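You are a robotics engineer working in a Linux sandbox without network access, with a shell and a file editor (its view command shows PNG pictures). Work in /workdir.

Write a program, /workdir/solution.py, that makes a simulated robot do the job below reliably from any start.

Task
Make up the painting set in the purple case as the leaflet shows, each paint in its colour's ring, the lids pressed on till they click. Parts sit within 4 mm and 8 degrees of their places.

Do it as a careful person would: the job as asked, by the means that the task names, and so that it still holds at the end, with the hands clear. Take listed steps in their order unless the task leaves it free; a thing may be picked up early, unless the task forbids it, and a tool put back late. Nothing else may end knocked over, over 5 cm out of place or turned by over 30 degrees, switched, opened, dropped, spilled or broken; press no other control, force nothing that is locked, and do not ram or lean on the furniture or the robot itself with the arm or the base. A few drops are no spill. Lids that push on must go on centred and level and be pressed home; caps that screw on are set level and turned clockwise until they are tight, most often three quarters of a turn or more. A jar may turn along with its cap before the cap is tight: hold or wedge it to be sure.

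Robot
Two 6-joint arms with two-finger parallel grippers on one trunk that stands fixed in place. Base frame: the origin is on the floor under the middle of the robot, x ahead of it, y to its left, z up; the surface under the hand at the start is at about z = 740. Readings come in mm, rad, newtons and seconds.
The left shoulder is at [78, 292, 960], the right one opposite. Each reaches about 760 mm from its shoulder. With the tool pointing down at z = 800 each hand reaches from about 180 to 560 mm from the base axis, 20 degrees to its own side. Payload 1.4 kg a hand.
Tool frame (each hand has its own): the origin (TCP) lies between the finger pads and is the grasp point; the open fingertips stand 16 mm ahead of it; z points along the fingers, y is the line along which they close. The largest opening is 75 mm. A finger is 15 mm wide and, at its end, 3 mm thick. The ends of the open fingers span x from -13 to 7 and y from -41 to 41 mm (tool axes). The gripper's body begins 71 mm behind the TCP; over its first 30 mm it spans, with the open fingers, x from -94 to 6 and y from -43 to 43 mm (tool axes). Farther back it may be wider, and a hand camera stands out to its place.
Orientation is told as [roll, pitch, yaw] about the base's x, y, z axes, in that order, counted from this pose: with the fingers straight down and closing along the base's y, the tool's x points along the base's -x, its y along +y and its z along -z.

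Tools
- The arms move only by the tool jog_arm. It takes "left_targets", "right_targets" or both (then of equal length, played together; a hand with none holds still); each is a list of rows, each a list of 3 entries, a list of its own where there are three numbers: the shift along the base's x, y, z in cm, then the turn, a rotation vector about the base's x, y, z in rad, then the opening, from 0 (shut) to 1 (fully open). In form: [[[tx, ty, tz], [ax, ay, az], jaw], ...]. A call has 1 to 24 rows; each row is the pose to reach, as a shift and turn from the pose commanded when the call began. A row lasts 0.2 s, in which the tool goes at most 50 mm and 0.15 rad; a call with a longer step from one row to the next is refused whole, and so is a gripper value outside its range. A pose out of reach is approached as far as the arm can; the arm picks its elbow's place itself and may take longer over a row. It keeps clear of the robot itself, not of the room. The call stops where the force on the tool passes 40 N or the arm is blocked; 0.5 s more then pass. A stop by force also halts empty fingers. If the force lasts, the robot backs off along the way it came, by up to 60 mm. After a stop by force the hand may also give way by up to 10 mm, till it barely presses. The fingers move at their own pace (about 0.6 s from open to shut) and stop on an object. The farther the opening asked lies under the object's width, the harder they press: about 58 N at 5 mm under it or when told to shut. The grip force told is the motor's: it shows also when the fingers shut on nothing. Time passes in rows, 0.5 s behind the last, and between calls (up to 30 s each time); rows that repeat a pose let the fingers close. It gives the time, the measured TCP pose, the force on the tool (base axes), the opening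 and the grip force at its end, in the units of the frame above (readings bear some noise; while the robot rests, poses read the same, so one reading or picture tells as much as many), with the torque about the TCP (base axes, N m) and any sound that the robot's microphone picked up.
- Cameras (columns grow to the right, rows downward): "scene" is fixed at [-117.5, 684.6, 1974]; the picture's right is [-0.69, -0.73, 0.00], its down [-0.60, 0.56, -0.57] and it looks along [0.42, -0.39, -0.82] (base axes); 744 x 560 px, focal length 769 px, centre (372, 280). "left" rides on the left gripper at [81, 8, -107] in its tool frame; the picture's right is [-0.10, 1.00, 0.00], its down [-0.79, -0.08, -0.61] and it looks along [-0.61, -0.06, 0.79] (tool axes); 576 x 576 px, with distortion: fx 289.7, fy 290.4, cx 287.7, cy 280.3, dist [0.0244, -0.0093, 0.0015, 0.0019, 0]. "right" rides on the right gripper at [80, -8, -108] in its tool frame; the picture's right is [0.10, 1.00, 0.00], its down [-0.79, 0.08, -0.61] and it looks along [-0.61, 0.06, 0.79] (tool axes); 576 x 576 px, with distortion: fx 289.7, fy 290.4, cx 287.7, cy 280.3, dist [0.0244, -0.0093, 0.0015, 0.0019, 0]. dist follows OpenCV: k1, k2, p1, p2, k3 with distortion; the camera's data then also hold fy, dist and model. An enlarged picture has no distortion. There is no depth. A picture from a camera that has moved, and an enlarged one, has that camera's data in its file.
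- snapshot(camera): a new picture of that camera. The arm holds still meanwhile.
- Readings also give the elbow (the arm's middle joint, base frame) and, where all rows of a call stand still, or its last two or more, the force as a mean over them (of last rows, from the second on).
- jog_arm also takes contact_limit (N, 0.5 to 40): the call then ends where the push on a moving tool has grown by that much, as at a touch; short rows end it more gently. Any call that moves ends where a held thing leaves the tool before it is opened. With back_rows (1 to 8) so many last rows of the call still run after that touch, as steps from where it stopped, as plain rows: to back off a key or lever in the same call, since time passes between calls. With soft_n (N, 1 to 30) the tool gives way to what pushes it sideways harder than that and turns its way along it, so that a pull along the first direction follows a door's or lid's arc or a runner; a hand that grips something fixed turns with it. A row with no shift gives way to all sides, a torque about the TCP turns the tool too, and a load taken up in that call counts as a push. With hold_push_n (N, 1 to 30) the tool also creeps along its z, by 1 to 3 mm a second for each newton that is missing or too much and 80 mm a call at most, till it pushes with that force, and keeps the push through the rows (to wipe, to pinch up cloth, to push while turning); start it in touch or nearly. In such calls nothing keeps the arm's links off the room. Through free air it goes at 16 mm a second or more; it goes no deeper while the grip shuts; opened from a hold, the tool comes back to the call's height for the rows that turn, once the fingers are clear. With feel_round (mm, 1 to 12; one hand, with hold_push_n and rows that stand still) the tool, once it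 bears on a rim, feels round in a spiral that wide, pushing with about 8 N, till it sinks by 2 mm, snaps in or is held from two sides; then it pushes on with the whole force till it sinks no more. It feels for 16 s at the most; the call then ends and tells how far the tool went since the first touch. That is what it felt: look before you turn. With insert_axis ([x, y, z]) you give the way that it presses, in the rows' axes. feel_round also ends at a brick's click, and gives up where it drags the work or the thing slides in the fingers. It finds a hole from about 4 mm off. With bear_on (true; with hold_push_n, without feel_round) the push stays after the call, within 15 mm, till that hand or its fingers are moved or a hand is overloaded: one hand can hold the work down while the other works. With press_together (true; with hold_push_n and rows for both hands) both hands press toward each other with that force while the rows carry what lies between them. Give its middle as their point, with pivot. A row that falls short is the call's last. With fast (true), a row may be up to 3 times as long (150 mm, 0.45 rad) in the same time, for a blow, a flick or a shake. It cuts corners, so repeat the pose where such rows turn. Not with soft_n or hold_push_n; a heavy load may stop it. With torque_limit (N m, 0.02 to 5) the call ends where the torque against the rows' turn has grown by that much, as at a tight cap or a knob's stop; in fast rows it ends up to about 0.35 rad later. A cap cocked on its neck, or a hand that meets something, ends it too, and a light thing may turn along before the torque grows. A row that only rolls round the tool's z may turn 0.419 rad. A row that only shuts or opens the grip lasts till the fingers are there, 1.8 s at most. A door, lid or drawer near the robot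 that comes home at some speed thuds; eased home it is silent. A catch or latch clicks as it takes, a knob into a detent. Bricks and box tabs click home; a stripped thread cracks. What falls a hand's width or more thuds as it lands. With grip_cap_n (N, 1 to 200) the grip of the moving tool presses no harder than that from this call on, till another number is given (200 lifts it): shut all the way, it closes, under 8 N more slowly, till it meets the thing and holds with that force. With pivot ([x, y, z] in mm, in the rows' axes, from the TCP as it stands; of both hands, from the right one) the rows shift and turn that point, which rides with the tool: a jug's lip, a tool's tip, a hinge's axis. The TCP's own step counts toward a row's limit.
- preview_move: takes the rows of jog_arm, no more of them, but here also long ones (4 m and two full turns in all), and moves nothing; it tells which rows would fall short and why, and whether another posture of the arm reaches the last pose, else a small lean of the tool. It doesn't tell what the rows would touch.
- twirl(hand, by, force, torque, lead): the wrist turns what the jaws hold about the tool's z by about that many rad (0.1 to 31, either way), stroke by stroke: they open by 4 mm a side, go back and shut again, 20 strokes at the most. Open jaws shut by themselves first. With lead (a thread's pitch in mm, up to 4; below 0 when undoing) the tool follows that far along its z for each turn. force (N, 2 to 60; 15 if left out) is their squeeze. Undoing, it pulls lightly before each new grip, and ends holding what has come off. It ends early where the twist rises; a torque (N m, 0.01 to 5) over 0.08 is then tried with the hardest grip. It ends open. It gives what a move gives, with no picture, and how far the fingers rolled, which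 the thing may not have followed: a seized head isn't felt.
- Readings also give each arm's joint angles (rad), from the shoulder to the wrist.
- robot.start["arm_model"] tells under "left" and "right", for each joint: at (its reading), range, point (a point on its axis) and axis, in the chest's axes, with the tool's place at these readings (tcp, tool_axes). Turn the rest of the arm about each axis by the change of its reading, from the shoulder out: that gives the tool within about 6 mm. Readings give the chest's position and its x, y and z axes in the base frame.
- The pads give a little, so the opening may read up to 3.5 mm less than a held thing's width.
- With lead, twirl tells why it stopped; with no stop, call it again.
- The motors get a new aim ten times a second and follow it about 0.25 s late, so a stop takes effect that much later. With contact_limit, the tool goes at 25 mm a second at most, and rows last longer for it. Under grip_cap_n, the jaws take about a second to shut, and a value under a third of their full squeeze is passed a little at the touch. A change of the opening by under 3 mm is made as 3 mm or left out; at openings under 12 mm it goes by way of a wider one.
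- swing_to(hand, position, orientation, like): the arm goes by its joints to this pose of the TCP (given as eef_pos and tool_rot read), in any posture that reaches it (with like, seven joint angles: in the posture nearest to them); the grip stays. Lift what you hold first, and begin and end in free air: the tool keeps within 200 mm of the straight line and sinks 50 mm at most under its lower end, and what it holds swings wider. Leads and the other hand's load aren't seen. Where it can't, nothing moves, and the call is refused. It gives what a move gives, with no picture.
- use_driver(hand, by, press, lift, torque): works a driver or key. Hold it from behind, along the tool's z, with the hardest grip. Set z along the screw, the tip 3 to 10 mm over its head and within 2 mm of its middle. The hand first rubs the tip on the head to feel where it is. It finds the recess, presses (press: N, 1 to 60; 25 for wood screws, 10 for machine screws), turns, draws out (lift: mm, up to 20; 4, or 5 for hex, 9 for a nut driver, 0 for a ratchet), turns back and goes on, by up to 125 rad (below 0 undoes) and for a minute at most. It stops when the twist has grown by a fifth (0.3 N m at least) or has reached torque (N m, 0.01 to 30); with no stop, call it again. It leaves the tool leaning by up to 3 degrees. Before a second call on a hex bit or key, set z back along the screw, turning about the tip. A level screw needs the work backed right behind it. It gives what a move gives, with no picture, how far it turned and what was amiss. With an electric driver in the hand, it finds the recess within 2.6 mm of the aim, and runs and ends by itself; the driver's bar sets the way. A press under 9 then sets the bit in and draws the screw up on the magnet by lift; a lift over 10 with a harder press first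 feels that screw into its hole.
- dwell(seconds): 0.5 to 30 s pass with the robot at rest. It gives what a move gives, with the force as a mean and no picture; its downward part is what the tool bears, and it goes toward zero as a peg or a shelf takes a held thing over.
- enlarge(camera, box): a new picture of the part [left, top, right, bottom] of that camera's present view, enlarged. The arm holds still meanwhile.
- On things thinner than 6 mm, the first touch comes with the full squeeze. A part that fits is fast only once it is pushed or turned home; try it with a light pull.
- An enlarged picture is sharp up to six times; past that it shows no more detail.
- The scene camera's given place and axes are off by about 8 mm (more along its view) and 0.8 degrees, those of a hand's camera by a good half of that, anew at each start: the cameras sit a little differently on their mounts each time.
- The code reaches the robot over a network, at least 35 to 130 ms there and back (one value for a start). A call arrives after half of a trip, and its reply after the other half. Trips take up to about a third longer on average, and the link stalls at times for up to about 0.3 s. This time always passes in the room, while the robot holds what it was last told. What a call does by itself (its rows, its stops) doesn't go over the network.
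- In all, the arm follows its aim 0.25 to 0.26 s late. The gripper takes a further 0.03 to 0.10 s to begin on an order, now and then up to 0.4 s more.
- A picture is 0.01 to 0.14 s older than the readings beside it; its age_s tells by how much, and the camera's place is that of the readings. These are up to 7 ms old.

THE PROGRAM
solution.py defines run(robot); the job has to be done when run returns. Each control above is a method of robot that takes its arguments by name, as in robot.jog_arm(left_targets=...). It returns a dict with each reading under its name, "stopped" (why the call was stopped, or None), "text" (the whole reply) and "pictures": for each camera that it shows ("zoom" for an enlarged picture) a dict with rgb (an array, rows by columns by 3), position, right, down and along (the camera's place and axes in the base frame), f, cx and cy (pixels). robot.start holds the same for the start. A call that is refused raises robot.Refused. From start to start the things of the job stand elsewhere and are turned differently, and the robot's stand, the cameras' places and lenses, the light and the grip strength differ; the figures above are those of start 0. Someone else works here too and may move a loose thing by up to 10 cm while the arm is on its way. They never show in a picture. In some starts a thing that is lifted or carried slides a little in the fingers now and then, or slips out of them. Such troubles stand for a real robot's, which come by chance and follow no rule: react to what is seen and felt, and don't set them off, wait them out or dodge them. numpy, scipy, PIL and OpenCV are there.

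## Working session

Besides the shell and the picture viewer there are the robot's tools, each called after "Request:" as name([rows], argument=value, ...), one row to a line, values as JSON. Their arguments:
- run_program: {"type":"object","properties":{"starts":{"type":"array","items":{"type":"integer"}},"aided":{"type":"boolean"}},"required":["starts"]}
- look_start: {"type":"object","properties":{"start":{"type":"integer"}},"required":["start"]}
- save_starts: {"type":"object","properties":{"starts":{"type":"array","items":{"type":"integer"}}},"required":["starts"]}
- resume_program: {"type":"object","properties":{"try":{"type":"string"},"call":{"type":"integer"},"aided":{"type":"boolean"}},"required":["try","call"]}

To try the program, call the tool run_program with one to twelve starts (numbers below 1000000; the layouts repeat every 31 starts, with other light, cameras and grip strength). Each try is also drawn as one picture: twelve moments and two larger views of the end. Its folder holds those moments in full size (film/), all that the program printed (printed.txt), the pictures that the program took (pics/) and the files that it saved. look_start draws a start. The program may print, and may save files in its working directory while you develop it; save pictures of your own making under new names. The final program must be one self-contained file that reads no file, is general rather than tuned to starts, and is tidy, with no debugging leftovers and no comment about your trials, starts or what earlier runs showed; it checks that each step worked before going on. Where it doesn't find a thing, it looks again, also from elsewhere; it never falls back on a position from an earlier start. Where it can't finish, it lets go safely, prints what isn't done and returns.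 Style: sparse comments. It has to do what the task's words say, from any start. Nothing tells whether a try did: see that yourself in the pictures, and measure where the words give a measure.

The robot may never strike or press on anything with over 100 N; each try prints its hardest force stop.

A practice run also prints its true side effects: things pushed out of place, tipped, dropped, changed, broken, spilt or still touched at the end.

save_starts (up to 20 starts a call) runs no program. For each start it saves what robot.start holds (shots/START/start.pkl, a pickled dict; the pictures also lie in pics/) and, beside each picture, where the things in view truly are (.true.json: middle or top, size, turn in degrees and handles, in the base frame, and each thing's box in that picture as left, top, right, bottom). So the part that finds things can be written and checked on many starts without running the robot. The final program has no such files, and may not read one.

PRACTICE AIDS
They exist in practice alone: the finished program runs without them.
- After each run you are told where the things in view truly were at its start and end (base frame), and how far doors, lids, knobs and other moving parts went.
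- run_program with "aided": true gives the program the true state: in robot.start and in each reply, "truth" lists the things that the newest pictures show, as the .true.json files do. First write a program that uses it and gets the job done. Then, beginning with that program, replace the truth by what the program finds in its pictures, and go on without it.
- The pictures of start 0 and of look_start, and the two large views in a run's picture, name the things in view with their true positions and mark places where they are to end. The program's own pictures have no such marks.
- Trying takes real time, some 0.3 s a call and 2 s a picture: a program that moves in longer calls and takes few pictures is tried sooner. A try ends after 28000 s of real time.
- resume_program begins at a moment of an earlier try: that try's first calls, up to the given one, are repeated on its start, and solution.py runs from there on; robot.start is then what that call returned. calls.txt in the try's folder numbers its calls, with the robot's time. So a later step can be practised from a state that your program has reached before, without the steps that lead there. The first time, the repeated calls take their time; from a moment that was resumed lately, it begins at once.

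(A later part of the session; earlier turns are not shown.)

```bash
cd /workdir && python3 dev/build.py final && awk 'length>120' solution.py | wc -l; python3 dev/unused.py; grep -nE "note\(|show\(|# dev|truth|open\(|pickle|import " solution.py; wc solution.py; diff dev/final_045.py solution.py; cat src/20_view.py src/30_case.py src/35_gripper.py
```

```text
0
5:import contextlib
6:import copy
7:import functools
8:import itertools
10:import numpy as np
11:import cv2
12:from scipy.spatial.transform import Rotation
  2564  16835 126527 solution.py
600c600
<         self.layers += [("white", lifted(self.rim, 30)), (hue, lifted(circle(12.8), 29.3))]
---
>         self.layers += [("white", lifted(self.rim, 30)), (hue + " paint", lifted(circle(12.8), 29.3))]
742a743
>     glare = np.minimum(np.maximum(maps["white"], maps["tan"]), (light + 0.45) / 0.1)
746a748
>         maps[hue + " paint"] = np.maximum(maps[hue], glare)
910a913
>     maps["yellow"] = np.minimum(maps["yellow paint"], cv2.dilate(maps["yellow"], np.ones((15, 15), np.uint8)))


def given_pose(picture):
    u, _, vt = np.linalg.svd(np.array([picture["right"], picture["down"], picture["along"]]).T)
    return pose(picture["position"], u @ vt)


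class View:
    """An undistorted picture. Camera poses are given apart from it, as frame-from-camera."""

    def __init__(self, picture, name=None, white=(5.44, 5.42, 5.34)):
        self.name, self.rgb, self.given = name, picture["rgb"], given_pose(picture)
        self.f = picture["f"]
        self.centre = np.array([picture["cx"], picture["cy"]]) - 0.5
        self.size = np.array(self.rgb.shape[1::-1])
        self.smooth = cv2.GaussianBlur(self.rgb.astype(np.float32), (0, 0), 0.8)
        self.log = np.log(self.smooth + 10)
        self.hidden = np.zeros(self.rgb.shape[:2], np.uint8)
        self.white = white_of(self.log[::4, ::4], white)
        self.light = self.white.mean()

    def about(self, cam, P, radius):
        """A copy whose white has the tint of the light round a point."""
        view = copy.copy(self)
        u = self.project(cam, P + vec(*np.mgrid[-1:1:70j, -1:1:70j], 0) * radius)
        view.white = self.light + chroma(white_of(sample(self.log, u)[self.shows(u)], self.white))
        return view

    def project(self, cam, P):
        v = (np.asarray(P) - cam[:3, 3]) @ cam[:3, :3]
        return self.f * v[..., :2] / np.maximum(v[..., 2:], 1e-3) + self.centre

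    def rays(self, cam, u):
        u = np.asarray(u, float)
        return np.concatenate([(u - self.centre) / self.f, np.ones(u.shape[:-1] + (1,))], -1) @ cam[:3, :3].T

    def ground(self, cam, u, z):
        d = self.rays(cam, u)
        return cam[:3, 3] + d * (z - cam[2, 3]) / np.minimum(d[..., 2:], -1e-3)

    def plan_view(self, cam, z, low, high, step):
        """The log colours on a level grid (rows along y), where they show, and the grid's points."""
        X, Y = np.meshgrid(np.arange(low[0], high[0], step), np.arange(low[1], high[1], step))
        P = vec(X, Y, z)
        u = self.project(cam, P)
        return sample(self.log, u), self.shows(u), P

    def shows(self, u, margin=2):
        ok = ((u > margin) & (u < self.size - 1 - margin)).all(-1)
        i = np.where(ok[..., None], u, 0).astype(int)
        return ok & (self.hidden[i[..., 1], i[..., 0]] == 0)

    def hide(self, u, grow=0):
        hull = cv2.convexHull(np.clip(u, -9000, 9000).round().astype(np.int32))
        cv2.fillConvexPoly(self.hidden, hull, 1)
        if grow:
            cv2.polylines(self.hidden, [hull], True, 1, int(2 * grow) + 1)

    def slopes(self, cam, P, n):
        """How far points move along the picture normals n per unit of their own shift."""
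        v = (P - cam[:3, 3]) @ cam[:3, :3]
        g = np.c_[n, -(n * v[:, :2]).sum(1) / v[:, 2]] * self.f / v[:, 2:]
        return g @ cam[:3, :3].T

    def normals(self, cam, P, along, across):
        u = self.project(cam, P)
        t = unit(self.project(cam, P + 0.1 * along) - u)
        n = np.c_[t[:, 1], -t[:, 0]]
        side = ((self.project(cam, P + 0.1 * across) - u) * n).sum(1)
        return u, n * np.where(side < 0, -1, 1)[:, None]


def sample(image, u):
    u = np.clip(u, -1e4, 1e4).astype(np.float32)
    return cv2.remap(image, u[..., 0], u[..., 1], cv2.INTER_LINEAR, borderMode=cv2.BORDER_REPLICATE)


def peak(g, k):
    i = np.arange(len(k))
    k = np.clip(k, 1, g.shape[1] - 2)
    a, b, c = g[i, k - 1], g[i, k], g[i, k + 1]
    return k + np.clip(0.5 * (a - c) / np.minimum(a - 2 * b + c, -1e-9), -1, 1)


def scan(view, u, n, reach, measure):
    """Along each normal, the place where a measure of the log colour rises most.

    Gives its offset in pixels, its strength and the log colours before and behind it."""
    s = np.arange(-reach - 3, reach + 3.1, 0.5)
    line, beside = u[:, None] + s[None, :, None] * n[:, None], 1.3 * n[:, None, ::-1] * [1, -1]
    values = sum(sample(view.smooth, line + k * beside) for k in (-1, 0, 1)) / 3
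    logs = np.log(values + 10)
    level = measure(logs)
    step = (level[:, 6:] - level[:, :-6])[:, 3:-3]
    k = (step * (1 - 0.35 * (s[6:-6] / reach) ** 2)).argmax(1)
    i = np.arange(len(k))
    sharp = norm(values[:, 2:] - values[:, :-2])
    near = abs(np.arange(sharp.shape[1]) - (k + 5)[:, None]) <= 3
    at = peak(sharp, (sharp * near).argmax(1))
    return s[0] + 0.5 * (at + 1), step[i, k], logs[i, k], logs[i, k + 12]


def ridges(view, u, n, reach, most=4):
    """Along each normal, the offsets of the sharpest changes of colour, with weights from 0 to 1."""
    s = np.arange(-reach - 1, reach + 1.1, 0.5)
    line, beside = u[:, None] + s[None, :, None] * n[:, None], 1.3 * n[:, None, ::-1] * [1, -1]
    values = sum(sample(view.smooth, line + k * beside) for k in (-1, 0, 1)) / 3
    sharp = norm(values[:, 2:] - values[:, :-2])
    tops = np.pad((sharp[:, 1:-1] > sharp[:, 2:]) & (sharp[:, 1:-1] >= sharp[:, :-2]), ((0, 0), (1, 1))) * sharp
    order = np.argsort(-tops, 1)[:, :most]
    strength = np.take_along_axis(tops, order, 1)
    offsets = s[0] + 0.5 * (vec(*[peak(sharp, k) for k in order.T]) + 1)
    return offsets, strength ** 2 / (strength ** 2 + 6 ** 2)


def chroma(logs):
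    return logs - logs.mean(-1, keepdims=True)


def greenness(logs):
    return logs[..., 1] - (logs[..., 0] + logs[..., 2]) / 2


def table_green(logs):
    return (abs(greenness(logs) - 0.18) < 0.09) & (logs[..., 1] > logs[..., 0])


def white_of(logs, otherwise):
    """The log colour that white has in the light which falls on the table."""
    table = logs[table_green(logs) & (logs.mean(-1) > 4.3)]
    if len(table) < 1200:
        return np.array(otherwise)
    return np.percentile(table.mean(1), 65) + 0.28 + np.median(chroma(table), 0) + [0.07, -0.11, 0.04]


def purpleness(logs):
    return np.minimum(logs[..., 0], logs[..., 2]) - logs[..., 1]


def robust_step(J, r, prior, pull, scale):
    """One reweighted least-squares step for J x = r, with a prior that pulls toward x = pull."""
    w = 1 / (1 + (r / (4 * scale)) ** 2)
    for _ in range(5):
        H = J.T @ (J * w[:, None]) / scale ** 2
        x = np.linalg.solve(H + prior, J.T @ (w * r) / scale ** 2 + prior @ pull)
        w = 1 / (1 + ((r - J @ x) / (1.5 * scale)) ** 2) ** 2
    return x, H, r - J @ x


def stiffness(mm, deg):
    return np.diag(1 / np.r_[np.broadcast_to(mm, 3), np.broadcast_to(deg, 3) * DEG] ** 2)


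# The case in its own frame: x along the row of rings, y toward it, z from the table.
FLOOR, FOAM, RING, RIM = 8.0, 16.0, 16.3, 17.6
FIGURES = {"star": (-68, 3), "butterfly": (0, 3), "daisy": (68, 3),
           "frog": (-68, -61), "heart": (0, -61), "paw": (68, -61)}
PAINTS = {"red": (-112, 68), "yellow": (-56, 68), "green": (0, 68), "blue": (56, 68), "pink": (112, 68)}
SLOTS = {"slot 1": (-128, -28), "slot 2": (128, -28)}
COLOURS = {"red": (205, 50, 45), "yellow": (225, 185, 40), "green": (60, 155, 75), "blue": (60, 125, 195),
           "pink": (235, 130, 155), "wood": (170, 130, 75), "foam": (100, 55, 125), "handle": (210, 65, 85)}
TINT = {k: chroma(np.log(np.add(c, 10.0))) for k, c in COLOURS.items()}


def slot_outline():
    a = np.linspace(0, np.pi / 2, 5)
    quarter = np.r_[np.c_[15 + 6 * np.cos(a), 11 + 6 * np.sin(a)], [[5.75, 17], [5.75, 63.7]]]
    half = np.r_[quarter, quarter[::-1] * [-1, 1]]
    return np.r_[half, -half]


class CaseModel:
    GRID = 0.25

    def __init__(self):
        self.holes = {k: outline(POCKETS[k]) + c for k, c in FIGURES.items()}
        self.holes.update({k: slot_outline() + c for k, c in SLOTS.items()})
        self.holes.update({k: circle(15.7) + c for k, c in PAINTS.items()})
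        cut = np.zeros((int(216 / self.GRID), int(328 / self.GRID)), np.uint8)
        for P in self.holes.values():
            cv2.fillPoly(cut, [np.round(self.cell(P) * 16).astype(np.int32)], 1, shift=4)
        self.inside = cv2.distanceTransform(cut, cv2.DIST_L2, 5) * self.GRID
        self.lips = {k: (resample(P, 2.5), outward(resample(P, 2.5))) for k, P in self.holes.items()}

    def cell(self, P):
        return (P[..., :2] + [164, 108]) / self.GRID - 0.5

    def depth_in_hole(self, P):
        return sample(self.inside, self.cell(P).reshape(-1, P.shape[-2], 2)).reshape(P.shape[:-1])

    def purple(self, P, eye):
        """Whether the foam is what shows at the points P of its top, seen from eye."""
        below = P + (P - eye) * (FOAM - FLOOR) / (eye[2] - FOAM)
        ok = (abs(P[..., :2]) < [154, 98]).all(-1)
        ok &= (self.depth_in_hole(P) == 0) | (self.depth_in_hole(below) == 0)
        for c in PAINTS.values():
            ok &= abs(norm(P[..., :2] - c) - 19) > 3
        return ok

    def edges(self, eye, filled):
        """The foam's borders that show from eye: points, directions into the foam, colours beyond."""
        parts = [(lifted(circle(22, 40) + c, RING), circle(1, 40), k) for k, c in PAINTS.items()]
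        for axis, half, length in ((0, 154, 98), (1, 98, 154)):
            for sign in (-1, 1):
                P = np.zeros((length // 2, 2))
                P[:, axis], P[:, 1 - axis] = sign * half, np.linspace(4 - length, length - 4, len(P))
                N = np.zeros_like(P)
                N[:, axis] = -sign
                parts.append((lifted(P, RIM if eye[axis] * sign > half else FOAM), N, "wood"))
        for name, (P, N) in self.lips.items():
            if name in filled or name in PAINTS:
                continue
            far = ((P - eye[:2]) * N).sum(1) > 0
            z = np.where(far, FLOOR, FOAM)
            other = lifted(P, z) + (lifted(P, z) - eye) * ((FOAM + FLOOR - 2 * z) / (z - eye[2]))[:, None]
            ok = self.depth_in_hole(other - lifted(N, 0)) > 1
            parts.append((lifted(P, z)[ok], N[ok], "wood"))
        return (np.concatenate([p[0] for p in parts]), lifted(np.concatenate([p[1] for p in parts]), 0),
                np.concatenate([np.tile(TINT[p[2]], (len(p[0]), 1)) for p in parts]))


CASE = CaseModel()


def align_case_roughly(view, cam, prior):
    """Brings the camera's pose in the case's frame near by matching blurred maps of purple."""
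    seen = np.clip((purpleness(view.log) - 0.12) / 0.16, 0, 1).astype(np.float32)
    first = cam
    X, Y = np.meshgrid(np.arange(-210, 211, 3.0), np.arange(-156, 157, 3.0))
    P = np.stack([X, Y, np.full_like(X, FOAM)], -1)
    for blur in (7, 7, 7, 4, 4, 4, 4, 2.5, 2.5, 2.5, 1.5, 1.5):
        u = view.project(cam, P)
        ok = view.shows(u).astype(np.float32)
        if ok.sum() < 300:
            break
        cover = cv2.GaussianBlur(ok, (0, 0), blur) + 1e-3
        have, want = [cv2.GaussianBlur(m * ok, (0, 0), blur) / cover
                      for m in (sample(seen, u), CASE.purple(P, cam[:3, 3]).astype(np.float32))]
        gy, gx = np.gradient((have + want) / 2, 3.0)
        use = (ok > 0) & (cover > 0.5)
        d = P[use] - cam[:3, 3]
        g = np.c_[gx[use], gy[use], -(gx[use] * d[:, 0] + gy[use] * d[:, 1]) / d[:, 2]]
        x = robust_step(np.c_[g, np.cross(d, g)], (have - want)[use], prior * blur ** 2,
                        between(cam, first), 0.2)[0]
        cam = nudged(cam, x)
    return cam


def align_case(view, cam, prior, filled=(), reaches=(9, 6, 4, 3), start=None):
    """Fits the camera's pose in the case's frame to the foam's borders.

    Gives the pose, its information matrix, and the count and share of the border points that agree."""
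    first, H, good, share = cam, np.zeros((6, 6)), 0, 0.0
    cam = cam if start is None else start
    for reach in reaches:
        P, N, beyond = CASE.edges(cam[:3, 3], filled)
        u, n = view.normals(cam, P, np.cross(UP, N), N)
        shown = view.shows(u) & view.shows(u + 3 * n) & view.shows(u - 3 * n)
        if shown.sum() < 20:
            return cam, H, 0, 0.0
        P, u, n, beyond = P[shown], u[shown], n[shown], beyond[shown]
        change = unit(TINT["foam"] - beyond)
        offset, strength, before, behind = scan(view, u, n, reach, lambda c: (c * change[:, None]).sum(2))
        ok = (strength > 0.1) & (purpleness(behind) > 0.08)
        ok &= (unit(chroma(before)) * unit(beyond)).sum(1) > 0.3
        if ok.sum() < 20:
            return cam, H, 0, 0.0
        g = view.slopes(cam, P[ok], n[ok])
        x, H, r = robust_step(-np.c_[g, np.cross(P[ok] - cam[:3, 3], g)], offset[ok], prior,
                              between(cam, first), max(0.6, reach / 5))
        cam = nudged(cam, x)
        good = int((abs(r) < 1).sum())
        share = good / shown.sum()
    return cam, H / 4, good, share


def find_case(view, cam):
    """Searches the whole table; gives the case's pose or None."""
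    logs, shown, P = view.plan_view(cam, TABLE + FOAM, (0, -700), (1000, 700), 5.0)
    seen = np.where(shown, np.where(purpleness(logs) > 0.2, 1, -1), 0).astype(np.float32)
    grid = vec(*np.meshgrid(np.arange(-210, 211, 5.0), np.arange(-210, 211, 5.0)), FOAM)
    guesses = []
    for yaw in np.arange(0, 360, 6) * DEG:
        Q = grid @ rz(yaw)
        template = np.where(CASE.purple(Q, np.array([0, 0, 1e6])), 1, -0.3 * (abs(Q[..., :2]) < [180, 124]).all(-1))
        score = cv2.filter2D(seen, -1, template.astype(np.float32), borderType=cv2.BORDER_CONSTANT)
        guesses.append((score.max(), *P.reshape(-1, 3)[score.argmax(), :2], yaw))
    best, most = None, 0
    for _, x, y, yaw in sorted(guesses, reverse=True)[:2]:
        for case in (flat(x, y, yaw), flat(x, y, yaw + np.pi)):
            eye = align_case_roughly(view, inv(case) @ cam, stiffness(40, 3))
            eye, _, good, share = align_case(view, eye, stiffness(15, 1), reaches=(4, 3, 2))
            if good > max(most, 100) and share > 0.35:
                middle = view.ground(cam, view.project(eye, np.array([[0, 0, FOAM], [100, 0, FOAM]])), TABLE + FOAM)
                best, most = flat(*middle[0, :2], np.arctan2(*(middle[1] - middle[0])[1::-1])), good
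    return best


# A finger's corners in the tool frame, with y counted outward from its pad.
FINGER_BACK = np.array([[5.7, 2.7, 16.0], [5.7, 7.0, -10.5], [5.7, 24.3, -51.5]])
FINGER_PAD = np.array([[5.3, 0.2, 16.5], [-6.5, 0.1, 16.2], [-18.5, 0.1, 2.5], [-46, 1.9, -27.5]])


def on_finger(P, side, opening):
    return (np.asarray(P, float) + [0, opening / 2, 0]) * [1, side, 1]


def finger_room(held, opening):
    """How far the fingers stay above the foot of a part that they hold."""
    corners = np.concatenate([on_finger(np.r_[FINGER_PAD, FINGER_BACK], side, opening) for side in (-1, 1)])
    return apply(inv(held), corners)[:, 2].min()


def along_line(corners, step):
    s = np.r_[0, np.cumsum(norm(np.diff(corners, axis=0)))]
    t = np.linspace(0, s[-1], int(s[-1] / step) + 2)
    return vec(*[np.interp(t, s, c) for c in corners.T])


def hide_gripper(view, mount, margin):
    view.hidden[:] = 0
    grow = margin * view.f / 130
    tip = np.r_[FINGER_BACK[:2], FINGER_PAD[:3]]
    base = np.r_[FINGER_BACK[1:], FINGER_PAD[2:], [[5.7, 28, -64], [-70, 2, -58], [5.7, 0, -64]]]
    for side in (-1, 1):
        for P in (tip, base):
            view.hide(view.project(mount, on_finger(P, side, view.opening)), grow)
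    view.hide(view.project(mount, [[x, y, z] for y in (-66, 66) for x, z in ((6, -53), (10, -125))]), grow)


def align_fingers(view, mount, reaches):
    """Fits the camera's pose in the tool frame to the fingers' outlines; gives it and its information matrix."""
    parts = []
    for side in (-1, 1):
        for line, inward in ((FINGER_BACK, (0, -1, 0)), (FINGER_PAD, (0, 1, 0)),
                             (np.array([[5.5, 0.9, 16.4], [5.5, 1.9, 16.4]]), (0, 0, -1))):
            P = on_finger(along_line(line, 1.5 if len(line) > 2 else 0.2), side, view.opening)
            P = P[1:-1][(P[1:-1, 2] > -40) & (P[1:-1, 0] > -36)]
            parts.append((P, unit(np.gradient(P, axis=0)), np.tile(np.multiply(inward, [1, side, 1]), (len(P), 1))))
    P, along, inward = [np.concatenate(p) for p in zip(*parts)]
    first, H = mount, None
    for reach in reaches:
        u, n = view.normals(mount, P, along, inward)
        offset, strength, _, behind = scan(view, u, n, reach, lambda c: -np.minimum(c.max(2), 4.7))
        ok = (strength > 0.2) & (abs(chroma(behind)).max(1) < 0.2)
        if ok.sum() < 40:
            return first, None
        g = view.slopes(mount, P[ok], n[ok])
        x, H, r = robust_step(-np.c_[g, np.cross(P[ok] - mount[:3, 3], g)], offset[ok], stiffness(4, 0.4),
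                              between(mount, first), max(0.5, reach / 5))
        mount = nudged(mount, x)
    return mount, H / 6 if (abs(r) < 1).sum() > 0.45 * len(P) else None


def hide_arm(view, cam, frames):
    ball = np.r_[np.eye(3), -np.eye(3), unit(np.indices((2, 2, 2)).reshape(3, -1).T - 0.5)]
    joints = list(frames[:5, :3, 3]) + list(apply(frames[5], [[-44, 0, -70], [0, 0, -20]]))
    for A, B in zip(joints, joints[1:]):
        P = np.r_[A + 55 * ball, B + 55 * ball]
        if ((P - cam[:3, 3]) @ cam[:3, 2]).min() > 30:
            view.hide(view.project(cam, P))


def hand_points(mount):
    """Points on the hand's outside, and for each the way it goes along y as the fingers open."""
    lines = (np.r_[FINGER_BACK, [[5.7, 28, -64]]], np.array([[5.7, 0, 16.3], [5.7, 0, -40]]),
             np.array([[5.7, 2.7, 16.3], [-7, 2.7, 16.3], [-94, 22, -50]]),
             np.array([[5.7, 0, 16.3], [-7, 0, 16.3], [-94, 2, -50], [-94, 22, -50], [-94, 22, -64]]))
    finger = np.concatenate([along_line(line, 7) for line in lines])
    body = [along_line(np.array([[x, -45, z], [x, 45, z]]), 15) for x, z in ((7, -56), (7, -100), (-94, -71))]
    body.append(np.array([[-85, y, z] for y in (-35, 35) for z in (-120, -180, -240)]))
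    camera = [apply(mount, along_line(np.array([[-14, -10, z], [14, -10, z]]), 7)) for z in (1, -10, -22)]
    camera.append(apply(mount, [[x, 12, z] for x in (-14, 14) for z in (1, -22)]))
    fixed = np.concatenate(body + camera)
    return (np.r_[finger, finger * [1, -1, 1], fixed],
            np.r_[np.ones(len(finger)), -np.ones(len(finger)), np.zeros(len(fixed))])
```

```bash
cd /workdir && cat src/55_world.py src/57_plan.py
```

```text
COUNTS = {"lid": len(PAINTS), "brush": len(SLOTS)}
LID_ON, BRUSH_REST = FLOOR + 20.5, 12.0


def home(model, place):
    """Where a part ends, in the case's frame."""
    return flat(*{**FIGURES, **PAINTS, **SLOTS}[place], 0, LID_ON if model.name == "lid" else FLOOR)


class Part:
    """`pose` is None while it is not known where the part lies; `near` is where it was last."""

    def __init__(self, model):
        self.model, self.pose, self.place, self.near = model, None, None, None
        self.setbacks, self.tried = 0, []

    def lose(self):
        if self.pose is not None:
            self.near, self.pose, self.place = self.xy, None, None

    @property
    def xy(self):
        return self.pose[:2, 3]

    @property
    def range(self):
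        return min(norm(self.xy - root(hand)[:2]) for hand in SIDE)

    def wariness(self, T):
        """A cost for tool poses that are turned like those which have failed on this part."""
        return sum(3 * np.exp(10 * ((T[:, :3, :3] * R).sum((1, 2)) - 3)) for R in self.tried)


def level(T, z=None):
    return flat(*T[:2, 3], yaw_of(T), T[2, 3] if z is None else z)


def upset(T):
    """Whether a part at T leans too far to be taken in the usual way."""
    return slant(T) > 27


def settled(T):
    return T if upset(T) else level(T)


def rectangle(x0, x1, y0, y1):
    return np.array([[x0, y0, 0], [x1, y0, 0], [x1, y1, 0], [x0, y1, 0]], float)


def disc(radius):
    n = int(radius)
    return (norm(vec(*np.mgrid[-n:n + 1, -n:n + 1])) <= radius).astype(np.uint8)


class World:
    """The table as seen so far: its bare places, the leaflet, the brushes' rest and the parts."""
    LOW, HIGH, CELL = np.array([0.0, -800.0]), np.array([1100.0, 900.0]), 2.0

    def __init__(self, cal):
        self.cal, self.rests, self.leaflet = cal, {}, None
        self.kit = [Part(model) for name, model in MODELS.items() for _ in range(COUNTS.get(name, 1))]
        self.grid = vec(*np.meshgrid(*[np.arange(a, b, self.CELL) for a, b in zip(self.LOW, self.HIGH)]))
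        self.seen, self.green, self.pale, self.dark = np.zeros((4,) + self.grid.shape[:2], bool)
        self.mat = np.zeros(self.grid.shape[:2], np.float32)

    @property
    def parts(self):
        return [p for p in self.kit if p.pose is not None]

    def cell(self, P):
        return (P[..., :2] - self.LOW) / self.CELL

    def on_case(self, P, margin=0.0):
        case = self.cal.case()
        return (abs((P[..., :2] - case[:2, 3]) @ case[:2, :2]) < [160 + margin, 104 + margin]).all(-1)

    def behind_leaflet(self, P):
        if self.leaflet is None:
            return np.full(P.shape[:-1], -1.0)
        Q = (P[..., :2] - self.leaflet[:2, 3]) @ self.leaflet[:2, :2]
        return np.where(abs(Q[..., 1]) < 215, Q[..., 0], -1.0)

    def chart(self, view, cam):
        logs, shown, P = view.plan_view(cam, TABLE, self.LOW, self.HIGH, self.CELL)
        shown &= norm(P[..., :2] - cam[:2, 3]) < 2.2 * (cam[2, 3] - TABLE)
        light, plain = logs.mean(-1) - view.light, abs(greenness(logs) - 0.02) < 0.065
        self.seen |= shown
        self.green |= shown & table_green(logs)
        self.pale |= shown & plain & (light > -0.7)
        self.dark |= shown & plain & (light < -0.8)
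        dark = cv2.morphologyEx((self.dark & ~self.green).astype(np.float32), cv2.MORPH_OPEN, disc(5))
        self.mat = 3 * cv2.morphologyEx(dark, cv2.MORPH_CLOSE, disc(20))

    def unseen(self, xy):
        """How many cells round a spot have not shown in any picture."""
        return (~self.seen & (norm(self.grid - xy) < 150)).sum()

    def find_leaflet(self):
        """Its foot is the long border between the table and paper behind the case."""
        side = (self.pale & ~self.green).astype(np.float32)[::2, ::2] - self.green[::2, ::2]
        P = self.grid[::2, ::2]
        d = P - self.cal.case()[:2, 3]
        allowed = (d[..., 0] > 120) & (d[..., 0] < 420) & (abs(d[..., 1]) < 160)
        best = 0.45
        for yaw in np.arange(-14, 15, 2) * DEG:
            Q = vec(*np.meshgrid(np.arange(-80, 81, 4), np.arange(-240, 241, 4))) @ rz(yaw)[:2, :2]
            paper = (Q[..., 0] > 0) & (abs(Q[..., 1]) < 210)
            template = ((2 * paper - 1) * (abs(Q) < [18, 230]).all(-1)).astype(np.float32)
            score = cv2.filter2D(side, -1, template / abs(template).sum()) * allowed
            if score.max() > best:
                best, self.leaflet = score.max(), flat(*P.reshape(-1, 2)[score.argmax()], yaw)

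    def grounds(self, model, xy):
        """The heights at which the foot of a part may lie here, the likeliest first."""
        if self.on_case(xy):
            under = [(p.model, self.pose_of(p)) for p in self.parts if p.place]
            return [TABLE + FOAM] + [T[2, 3] + m.height for m, T in under if norm(T[:2, 3] - xy) < 22]
        z = TABLE + float(sample(self.mat, self.cell(xy)[None, None])[0, 0])
        return [TABLE + BRUSH_REST, z] if model.name == "brush" else [z]

    def ground(self, model, T):
        return min(self.grounds(model, T[:2, 3]), key=lambda z: abs(z - T[2, 3]))

    def heights(self, without=None):
        """How high things stand over the table, cell by cell."""
        H = np.maximum(self.mat, (1.8 * self.behind_leaflet(self.grid)).clip(0, 320).astype(np.float32))

        def draw(T, P, height):
            cv2.fillPoly(H, [np.round(self.cell(apply(T, P)) * 8).astype(np.int32)], float(height), shift=3)

        for T in self.rests.values():
            draw(T, rectangle(-22, 22, -45, 51), 5)
            draw(T, rectangle(-22, 22, -40, -26), 14)
            draw(T, rectangle(-22, 22, 28, 42), 14)
        case = self.cal.case()
        draw(case, rectangle(-160, 160, -104, 104), RIM)
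        draw(case, rectangle(-153, 153, -97, 97), FOAM)
        for slot in SLOTS:
            draw(case, lifted(CASE.holes[slot], 0), FLOOR)
        for part in sorted(self.parts, key=lambda p: self.pose_of(p)[2, 3] + p.model.height):
            if part is not without:
                T = self.pose_of(part)
                draw(T, lifted(part.model.rim, 0), T[2, 3] - TABLE + part.model.height + 1)
        return H

    def pose_of(self, part):
        return self.cal.case() @ home(part.model, part.place) if part.place else part.pose

    def clearance(self, H, P):
        """The least height of each set of points over the map H."""
        i = self.cell(P).round().astype(int)
        under = H[i[..., 1].clip(0, H.shape[0] - 1), i[..., 0].clip(0, H.shape[1] - 1)]
        return (P[..., 2] - TABLE - under).min(-1)

    def bare_spots(self, H, radius):
        bare = cv2.morphologyEx(self.green.astype(np.uint8), cv2.MORPH_CLOSE, disc(16)) & (H == 0)
        room = cv2.distanceTransform(bare.astype(np.uint8), cv2.DIST_L2, 5)[::5, ::5] * self.CELL
        P = self.grid[::5, ::5]
        room[(P[..., 0] > 660) | (abs(P[..., 1]) > 600)] = 0
        spots = []
        while room.max() > radius:
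            spots.append(P.reshape(-1, 2)[np.minimum(room, radius + 35).argmax()])
            room[norm(P - spots[-1]) < 45] = 0
        return np.reshape(spots, (-1, 2))

    def loose(self, name=None):
        return [p for p in self.parts if not p.place and name in (None, p.model.name)]

    def lost(self, name=None):
        return [p for p in self.kit if p.pose is None and name in (None, p.model.name)]

    def places(self, name):
        """The places that are ready for such a part."""
        taken = [p.place for p in self.kit if p.model.name == name]
        pots = [p.place for p in self.kit if p.place and p.model.name in PAINTS]
        return [p for p in {"brush": SLOTS, "lid": pots}.get(name, [name]) if p not in taken]

    def put(self, part, T):
        """Takes note of where a part lies, and of the rest under a brush."""
        part.pose = settled(T)
        if part.model.name == "brush" and not self.on_case(part.xy, 20) and T[2, 3] > TABLE + BRUSH_REST - 4:
            self.rests[part] = part.pose

    def absorb(self, fit):
        """Takes a sighting as the known part nearest to it, or as one that was missing."""
        T, name = fit.pose, fit.model.name
        here = [p for p in self.loose() if norm(p.xy - T[:2, 3]) < (30 if p.model is fit.model else 20)]
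        same = [p for p in here if p.model is fit.model] + self.lost(name)
        if name not in COUNTS and fit.share > 0.7:
            same += self.loose(name)
        if same:
            for part in here:
                part.lose()
            self.put(same[0], T)


HEADINGS = np.arange(36) * 10 * DEG
TILTS = np.array([0, 10, 19, 27, 34, 40, 45, 49, 52, 55, 58, 60, -14, -24, -32]) * DEG
PAD = resample(np.array([[5.7, 16.3], [-6.5, 16.3], [-46, -27.5], [5.7, -27.5]]), 0.5)
# A grip is rated with the whole pad and with parts of it, as the hand may stand high or off its mark.
SPANS = np.array([[-1, 1], [-1, 0.4], [-0.4, 1], [-1.2, 0], [0, 1.2]])
STOPOVER, STRETCHED = 9.0, 8.0
RELEASE, HOVER = 8.0, 45.0


def pad_span(tilt, height):
    """From the TCP: the pad's lowest level, and how far back and ahead it reaches within `height` above that."""
    Q = np.insert(PAD, 1, 0, axis=1) @ attitude(0, tilt).T
    low = Q[:, 2].min()
    x = Q[Q[:, 2] <= low + height, 0]
    return low, x.min(), x.max()


def pinch(P, N, back, ahead):
    """For pads from x = back to ahead closing along y: the middle, the width, how askew the contacts push,
    and how near to a pad's end they lie, from 0 to 1."""
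    inside = (P[:, 0] > back) & (P[:, 0] < ahead)
    if inside.sum() < 8:
        return 0.0, 0.0, np.pi, 1.0
    P, N = P[inside], N[inside]
    touch = [s * P[:, 1] > (s * P[:, 1]).max() - 0.35 for s in (1, -1)]
    width, (a, b) = np.ptp(P[:, 1]), [P[t, 0] for t in touch]
    skew = np.arctan2(max(a.min() - b.max(), b.min() - a.max(), 0), width)
    slope = max(np.arcsin(max(N[t, 0].min(), -N[t, 0].max(), 0)) for t in touch)
    outer = max(abs(x.mean() * 2 - back - ahead) for x in (a, b)) / (ahead - back)
    return (P[:, 1].max() + P[:, 1].min()) / 2, width, max(skew, 0.7 * slope), outer


class Grasps:
    """The ways to hold a part, as arrays; `pose` is the tool in the part's frame."""

    def __init__(self, model):
        rows = list(self.of_brush() if model.name == "brush" else self.of_upright(model))
        self.pose, self.heading, self.tilt, self.width, self.opening, self.cost = map(np.array, zip(*rows))
        if model.name == "brush":
            self.twins = pose((0, 0, 5)) @ pose(R=ry(np.arange(-6, 7) * 12 * DEG)) @ pose((0, 0, -5))
        else:
            n = model.symmetry or len(HEADINGS)
            self.twins = flat(0, 0, np.arange(n) * 2 * np.pi / n, 0)

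    @staticmethod
    def of_brush():
        for i in (9, 27):
            for j, tilt in enumerate(TILTS[:8]):
                low, back, ahead = pad_span(tilt, 4)
                for lean in np.arange(-4, 5) * 12 * DEG:
                    G = pose((0, 0, 5), rz(HEADINGS[i]) @ rx(lean)) @ pose((-(back + ahead) / 2, 0, -3.5 - low),
                                                                          attitude(0, tilt))
                    yield G, i, j, 10.0, 24.0, (lean / 0.5) ** 2

    @staticmethod
    def of_upright(model):
        rim, foot = resample(model.rim, 0.5), 3.0 if model.name == "lid" else 12.0 if model.name in PAINTS else 7.0
        for j, tilt in enumerate(TILTS):
            low, back, ahead = pad_span(tilt, min(model.height - 1.5 - foot, 9))
            _, far_back, far_ahead = pad_span(tilt, model.height + 2 - foot)
            half = min((ahead - back) / 2, 11)
            middle = back + half
            for i, heading in enumerate(HEADINGS):
                P, N = rim @ rz(heading)[:2, :2], outward(rim) @ rz(heading)[:2, :2]
                options = []
                for shift in np.arange(-9, 10, 1.5) if model.symmetry else (0,):
                    pinches = [pinch(P, N, *span) for span in shift + half * SPANS]
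                    askew = np.array([p[2] for p in pinches]) / (DEG * np.array([18, 18, 18, 26, 26]))
                    y, width, _, outer = pinches[0]
                    options.append(((askew ** 2).sum() + 4 * outer ** 4 + (shift / 12) ** 2, shift, y, width))
                cost, shift, y, width = min(options)
                x = shift - middle
                swept = P[(P[:, 0] > x + far_back - 3) & (P[:, 0] < x + far_ahead + 3), 1]
                if cost < 5:
                    yield (pose(R=rz(heading)) @ pose((x, y, foot - low), attitude(0, tilt)), i, j, width,
                           min(2 * abs(swept - y).max() + 14, 75), max(cost, 3 * cost - 4) + 2 * (tilt < 0))


class Move:
    """One pick and place: `grasp` is the tool in the part's frame; `goal` is a pose in the case or on the table."""

    def __init__(self, hand, grasps, i, goal, place, cost):
        self.hand, self.index, self.goal, self.place, self.cost = hand, i, goal, place, cost
        self.grasp, self.width, self.opening = grasps.pose[i], grasps.width[i], grasps.opening[i]


class Drag:
    """Shut fingertips, GAP mm over a part's top at `grasp` in its frame, bear on it and draw it along by `pull`."""
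    GAP, STROKE, FORCE = 4.0, 13.0, 3.0
    opening = 0.0

    def __init__(self, hand, grasp, pull, cost):
        self.hand, self.grasp, self.pull, self.cost = hand, grasp, pull, cost


class Planner:
    def __init__(self, world):
        self.world, self.cal = world, world.cal
        self.grasps = functools.lru_cache(Grasps)

    def points(self, hand, T, opening, margin=0.0):
        P, side = hand_points(self.cal.mount(hand))
        spread = (np.asarray(opening)[..., None] * side / 2)[..., None] * T[..., None, :3, 1]
        return apply(T, P) + spread - margin * (norm(P) > 55)[:, None] * UP

    def maps(self, part):
        H = self.world.heights(part)
        return H, cv2.dilate(H, disc(1.5)), cv2.dilate(H, disc(4))

    def hidden(self, hand, T, short=5.0):
        """Whether the platform hides from the hand's camera a spot so many mm short of the fingertips."""
        eye = (T @ self.cal.mount(hand))[..., :3, 3]
        return np.any([behind_platform(e, T[..., :3, 3] - [short, 0, 10] - e) for e in (eye, eye + 50 * UP)], 0)

    def lookout(self, hand, T):
        """The hover over a tool pose, moved forward where the platform is in the camera's way."""
        ahead = max(PLATFORM[1, 0] + 15 - (T @ self.cal.mount(hand))[0, 3], 0) * self.hidden(hand, T)
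        return pose((ahead, 0, HOVER)) @ T

    def strain(self, hand, T, opening, maps, margin=2.0):
        """The cost of standing at tool poses: infinite out of reach or in collision.

        All but the fingertips keep `margin` mm over things."""
        shape, T = T.shape[:-2], T.reshape(-1, 4, 4)
        opening, cost = np.broadcast_to(opening, shape).ravel(), np.full(len(T), np.inf)
        q, spare = inverse(hand, inv(self.cal.base(hand)) @ T)
        i = np.flatnonzero((spare > 0.5) & (q > LOW - 0.15).all(1) & (q < HIGH + 0.15).all(1))
        q, spare[i] = self.cal.joints(hand, T[i])
        both = np.array([q, self.cal.joints(hand, raised(T[i], 50))[0]])
        room = np.delete(np.minimum(both - LOW, HIGH - both), 2, axis=2).min((0, 2), initial=9)
        ok = (room > 0.03) & (spare[i] > 0.5) & (q[:, 2] < 2.6)
        crowded = crowding(hand, forward(hand, both), opening[i])
        ok &= (crowded[0] < 0) & (crowded[1] < 20)
        cramp = 6 * self.hidden(hand, T[i]) + 3 * self.hidden(hand, T[i], 25) + (crowded + 6).clip(0).sum(0) / 4
        i, room, cramp = i[ok], room[ok], cramp[ok]
        for k in range(0, len(i), 2000):
            some = i[k:k + 2000]
            P = self.points(hand, T[some], opening[some], margin)
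            tight, wide = [self.world.clearance(H, P) for H in maps[1:]]
            cost[some] = np.where(tight < 0, np.inf, 2.0 * (wide < 0) + (2 - tight).clip(0))
        tilt = np.arccos((-T[i, 2, 2]).clip(-1, 1))
        cramp += 4 * (1 - room / 0.25).clip(0) ** 2 + 6 * (1 - spare[i] / 20).clip(0) ** 3
        cost[i] += (tilt / 0.75) ** 4 + cramp
        return cost.reshape(shape)

    def plan(self, part, places, busy=None, before=None):
        """The first move of the cheapest way into one of the places, by way of the table where need be."""
        if isinstance(before, Drag):
            return before
        if upset(part.pose):
            return self.turn_up(part, before)
        model, case, maps, g = part.model, self.cal.case(), self.maps(part), self.grasps(part.model)
        goals = np.concatenate([home(model, place) @ g.twins for place in places])
        around = [H + min(part.pose[2, 3] - self.world.ground(model, part.pose), 0) for H in maps]
        take, leave, target = {}, {}, {}
        for hand in SIDE:
            T = part.pose @ g.pose
            take[hand] = self.strain(hand, T, g.opening, around) + g.cost + 1.0 * (hand != busy) + part.wariness(T)
            if before:
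                take[hand] += 8 * ((np.arange(len(T)) != before.index) | (hand != before.hand))
            kinds = np.flatnonzero((g.heading == 0) | bool(model.symmetry))
            T = raised(case @ goals, short_of_home(model))[:, None] @ g.pose[kinds]
            cost = 2 * self.strain(hand, T, g.width[kinds] + (2 if model.name == "brush" else RELEASE), maps, 4)
            tilt = TILTS[g.tilt[kinds]]
            cost += len(part.tried) * (tilt / 0.5) ** 2 + (tilt / DEG - 48).clip(0)
            leave[hand], target[hand] = np.full(len(g.pose), np.inf), np.zeros((len(g.pose), 2), int)
            if model.symmetry:
                leave[hand][kinds], target[hand][kinds, 0] = cost.min(0), cost.argmin(0)
            else:
                for n, k in enumerate(kinds):
                    alike = g.tilt == g.tilt[k]
                    leave[hand][alike], target[hand][alike, 0] = cost[:, n].min(), cost[:, n].argmin()
                    target[hand][alike, 1] = g.heading[alike]
        moves = []
        for hand in SIDE:
            i = (take[hand] + leave[hand]).argmin()
            k, back = target[hand][i]
            moves.append(Move(hand, g, i, goals[k] @ flat(0, 0, -HEADINGS[back], 0), places[k // len(g.twins)],
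                              take[hand][i] + leave[hand][i]))
        if min(m.cost for m in moves) > STOPOVER:
            moves += self.by_table(model, g, maps, take, leave)
        best, easiest = min(moves, key=lambda m: m.cost), min(cost.min() for cost in take.values())
        if model.name != "brush" and easiest > STRETCHED and (part.range > 620 or np.isinf(best.cost)):
            drag = min((self.drag(hand, part, around) for hand in SIDE), key=lambda m: m.cost + 2 * (m.hand != busy))
            best = drag if drag.cost < easiest + 3 else best
        return best if np.isfinite(best.cost) else None

    def by_table(self, model, g, maps, take, leave):
        spots = self.world.bare_spots(maps[0], model.radius + 12)
        if not len(spots):
            return []
        turned = (np.arange(len(HEADINGS))[:, None] + g.heading) % len(HEADINGS)
        costs = {}
        for hand in SIDE:
            table = np.full((len(spots), len(HEADINGS), len(TILTS)), np.inf, np.float32)
            for j in set(g.tilt):
                alike = np.flatnonzero(g.tilt == j)
                i = alike[g.cost[alike].argmin()]
                T = flat(spots[:, :1], spots[:, 1:], HEADINGS - HEADINGS[g.heading[i]]) @ g.pose[i]
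                table[:, :, j] = self.strain(hand, T, g.opening[alike].max(), maps)
            costs[hand] = table[:, turned, g.tilt]
        to_go = dict(leave)
        for _ in range(3):
            onward = np.min([(costs[h] + to_go[h] + g.cost).min(2) for h in SIDE], 0) + STOPOVER
            via = {h: (costs[h] + onward[..., None]).reshape(-1, len(g.pose)) for h in SIDE}
            to_go = {h: np.minimum(leave[h], via[h].min(0)) for h in SIDE}
        moves = []
        for hand in SIDE:
            total = take[hand] + via[hand].min(0)
            i = total.argmin()
            spot, k = divmod(via[hand][:, i].argmin(), len(HEADINGS))
            moves.append(Move(hand, g, i, flat(*spots[spot], HEADINGS[k]), None, total[i]))
        return moves

    def turn_up(self, part, before):
        """The move that turns an upset part furthest toward its foot; one that is upside down ends on its edge.

        The part is gripped like a lid that lies at its middle or lower, on two walls that stand upright."""
        model, g = part.model, copy.copy(self.grasps(MODELS["lid"]))
        middle, body = middle_of(model, part.pose), apply(part.pose, body_points(model))
        depths = np.minimum([12, 7, 2, -2], middle[2] - body[:, 2].min())
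        around = [H + min(body[:, 2].min() - self.world.grounds(model, middle[:2])[0], 0) for H in self.maps(part)]
        T = (pose(middle - depths[:, None, None] * UP) @ g.pose).reshape(-1, 4, 4)
        across = (body - middle) @ T[:, :3, 1].T
        T[:, :3, 3] += T[:, :3, 1] * (across.max(0) + across.min(0))[:, None] / 2
        g.pose, g.width = inv(part.pose) @ T, np.ptp(across, axis=0)
        g.opening = np.minimum(g.width + 18, 75)
        left = slant(attitude(0, TILTS[:, None]) @ inv(g.pose)[:, :3, :3]).min(0)
        cost = (left - 15).clip(0) / 2 + (T[:, :3, 1] @ part.pose[:3, 2] / 0.2) ** 2 + (g.width - 50).clip(0) / 3
        cost += np.repeat([0, 1, 3, 8], len(T) // 4) + part.wariness(T)
        moves = []
        for hand in SIDE:
            total = cost + self.strain(hand, T, g.opening, around)
            if before:
                total += 4 * ((np.arange(len(T)) != before.index) | (hand != before.hand))
            moves.append(Move(hand, g, total.argmin(), None, None, total.min()))
        best = min(moves, key=lambda m: m.cost)
        best.goal = self.refuge(best.hand, part, inv(best.grasp))
        return best if np.isfinite(best.cost) else None

    def refuge(self, hand, part, held):
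        """The easiest pose on the table in which to let the held part go, as near upright as may be."""
        maps, width = self.maps(part), np.ptp(apply(held, body_points(part.model))[:, 1])
        spots = self.world.bare_spots(maps[0], part.model.radius + 20)
        spots = spots[norm(spots - root(hand)[:2]) < 680]
        turns = resting(part.model, attitude(HEADINGS[:, None], TILTS).reshape(-1, 3, 3) @ held[:3, :3])
        goals = np.r_[part.pose[None], (flat(spots[:, :1], spots[:, 1:]) @ turns).reshape(-1, 4, 4)]
        gaps = np.array([[0], [3], [7]])
        cost = self.strain(hand, raised(goals, gaps) @ inv(held), width + 2 * RELEASE, maps) + gaps / 2
        way, reach = [norm(goals[:, :2, 3] - xy) for xy in (part.xy, root(hand)[:2])]
        gap, i = divmod(np.argmin(cost + slant(goals) / 2 + way / 100 + (reach - 430).clip(0) / 40), len(goals))
        return raised(goals[i], gaps[gap, 0])

    def drag(self, hand, part, maps):
        """The best way to draw a part toward an arm, if possible by its far edge. The hand lies on its side."""
        model, inward = part.model, unit((root(hand) - part.pose[:3, 3]) * [1, 1, 0])
        azimuth, slants = np.arctan2(-inward[1], -inward[0]), np.arange(45, 73, 3) * DEG
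        R = np.concatenate([attitude(azimuth + s * np.pi / 2, 0, -s * slants) for s in (1, -1)])
        tips = R[:, :, 2] * 16.3 - R[:, :, 1] * np.sign(R[:, 2:, 1]) * 2.7
        rim, best = lifted(model.rim, 0) @ part.pose[:3, :3].T, Drag(hand, None, None, np.inf)
        angles = np.array([0, 25, -25, 50, -50]) * DEG
        for angle, (beyond, doubt) in itertools.product(angles, ((5, 0), (2, 2), (-6, 7))):
            pull = rz(angle) @ inward
            path = pose(np.linspace(0, 3 * Drag.STROKE, 5)[:, None] * pull)
            front = part.pose[:3, 3] + 1.15 * rim[rim @ pull > 0] + 1.5 * UP
            if self.world.clearance(maps[0], apply(path, front)).min() < 0:
                continue
            edge = (rim[abs(rim @ np.cross(UP, pull)) < 5] @ -pull).max()
            T = pose(part.pose[:3, 3] + UP * model.height - (edge + beyond) * pull - tips, R)
            cost = self.strain(hand, path[:, None] @ T, 0.0, maps, 4).max(0)
            cost += doubt + (angle / 0.5) ** 2 + part.wariness(T)
            if cost.min() < best.cost:
                best = Drag(hand, inv(part.pose) @ raised(T[cost.argmin()], Drag.GAP), pull, cost.min())
        return best


def short_of_home(model):
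    """How far above its end a part is let go, so that the fingers stay off the case."""
    return 3.0 if model.name in FIGURES or model.name == "brush" else 0.0
```

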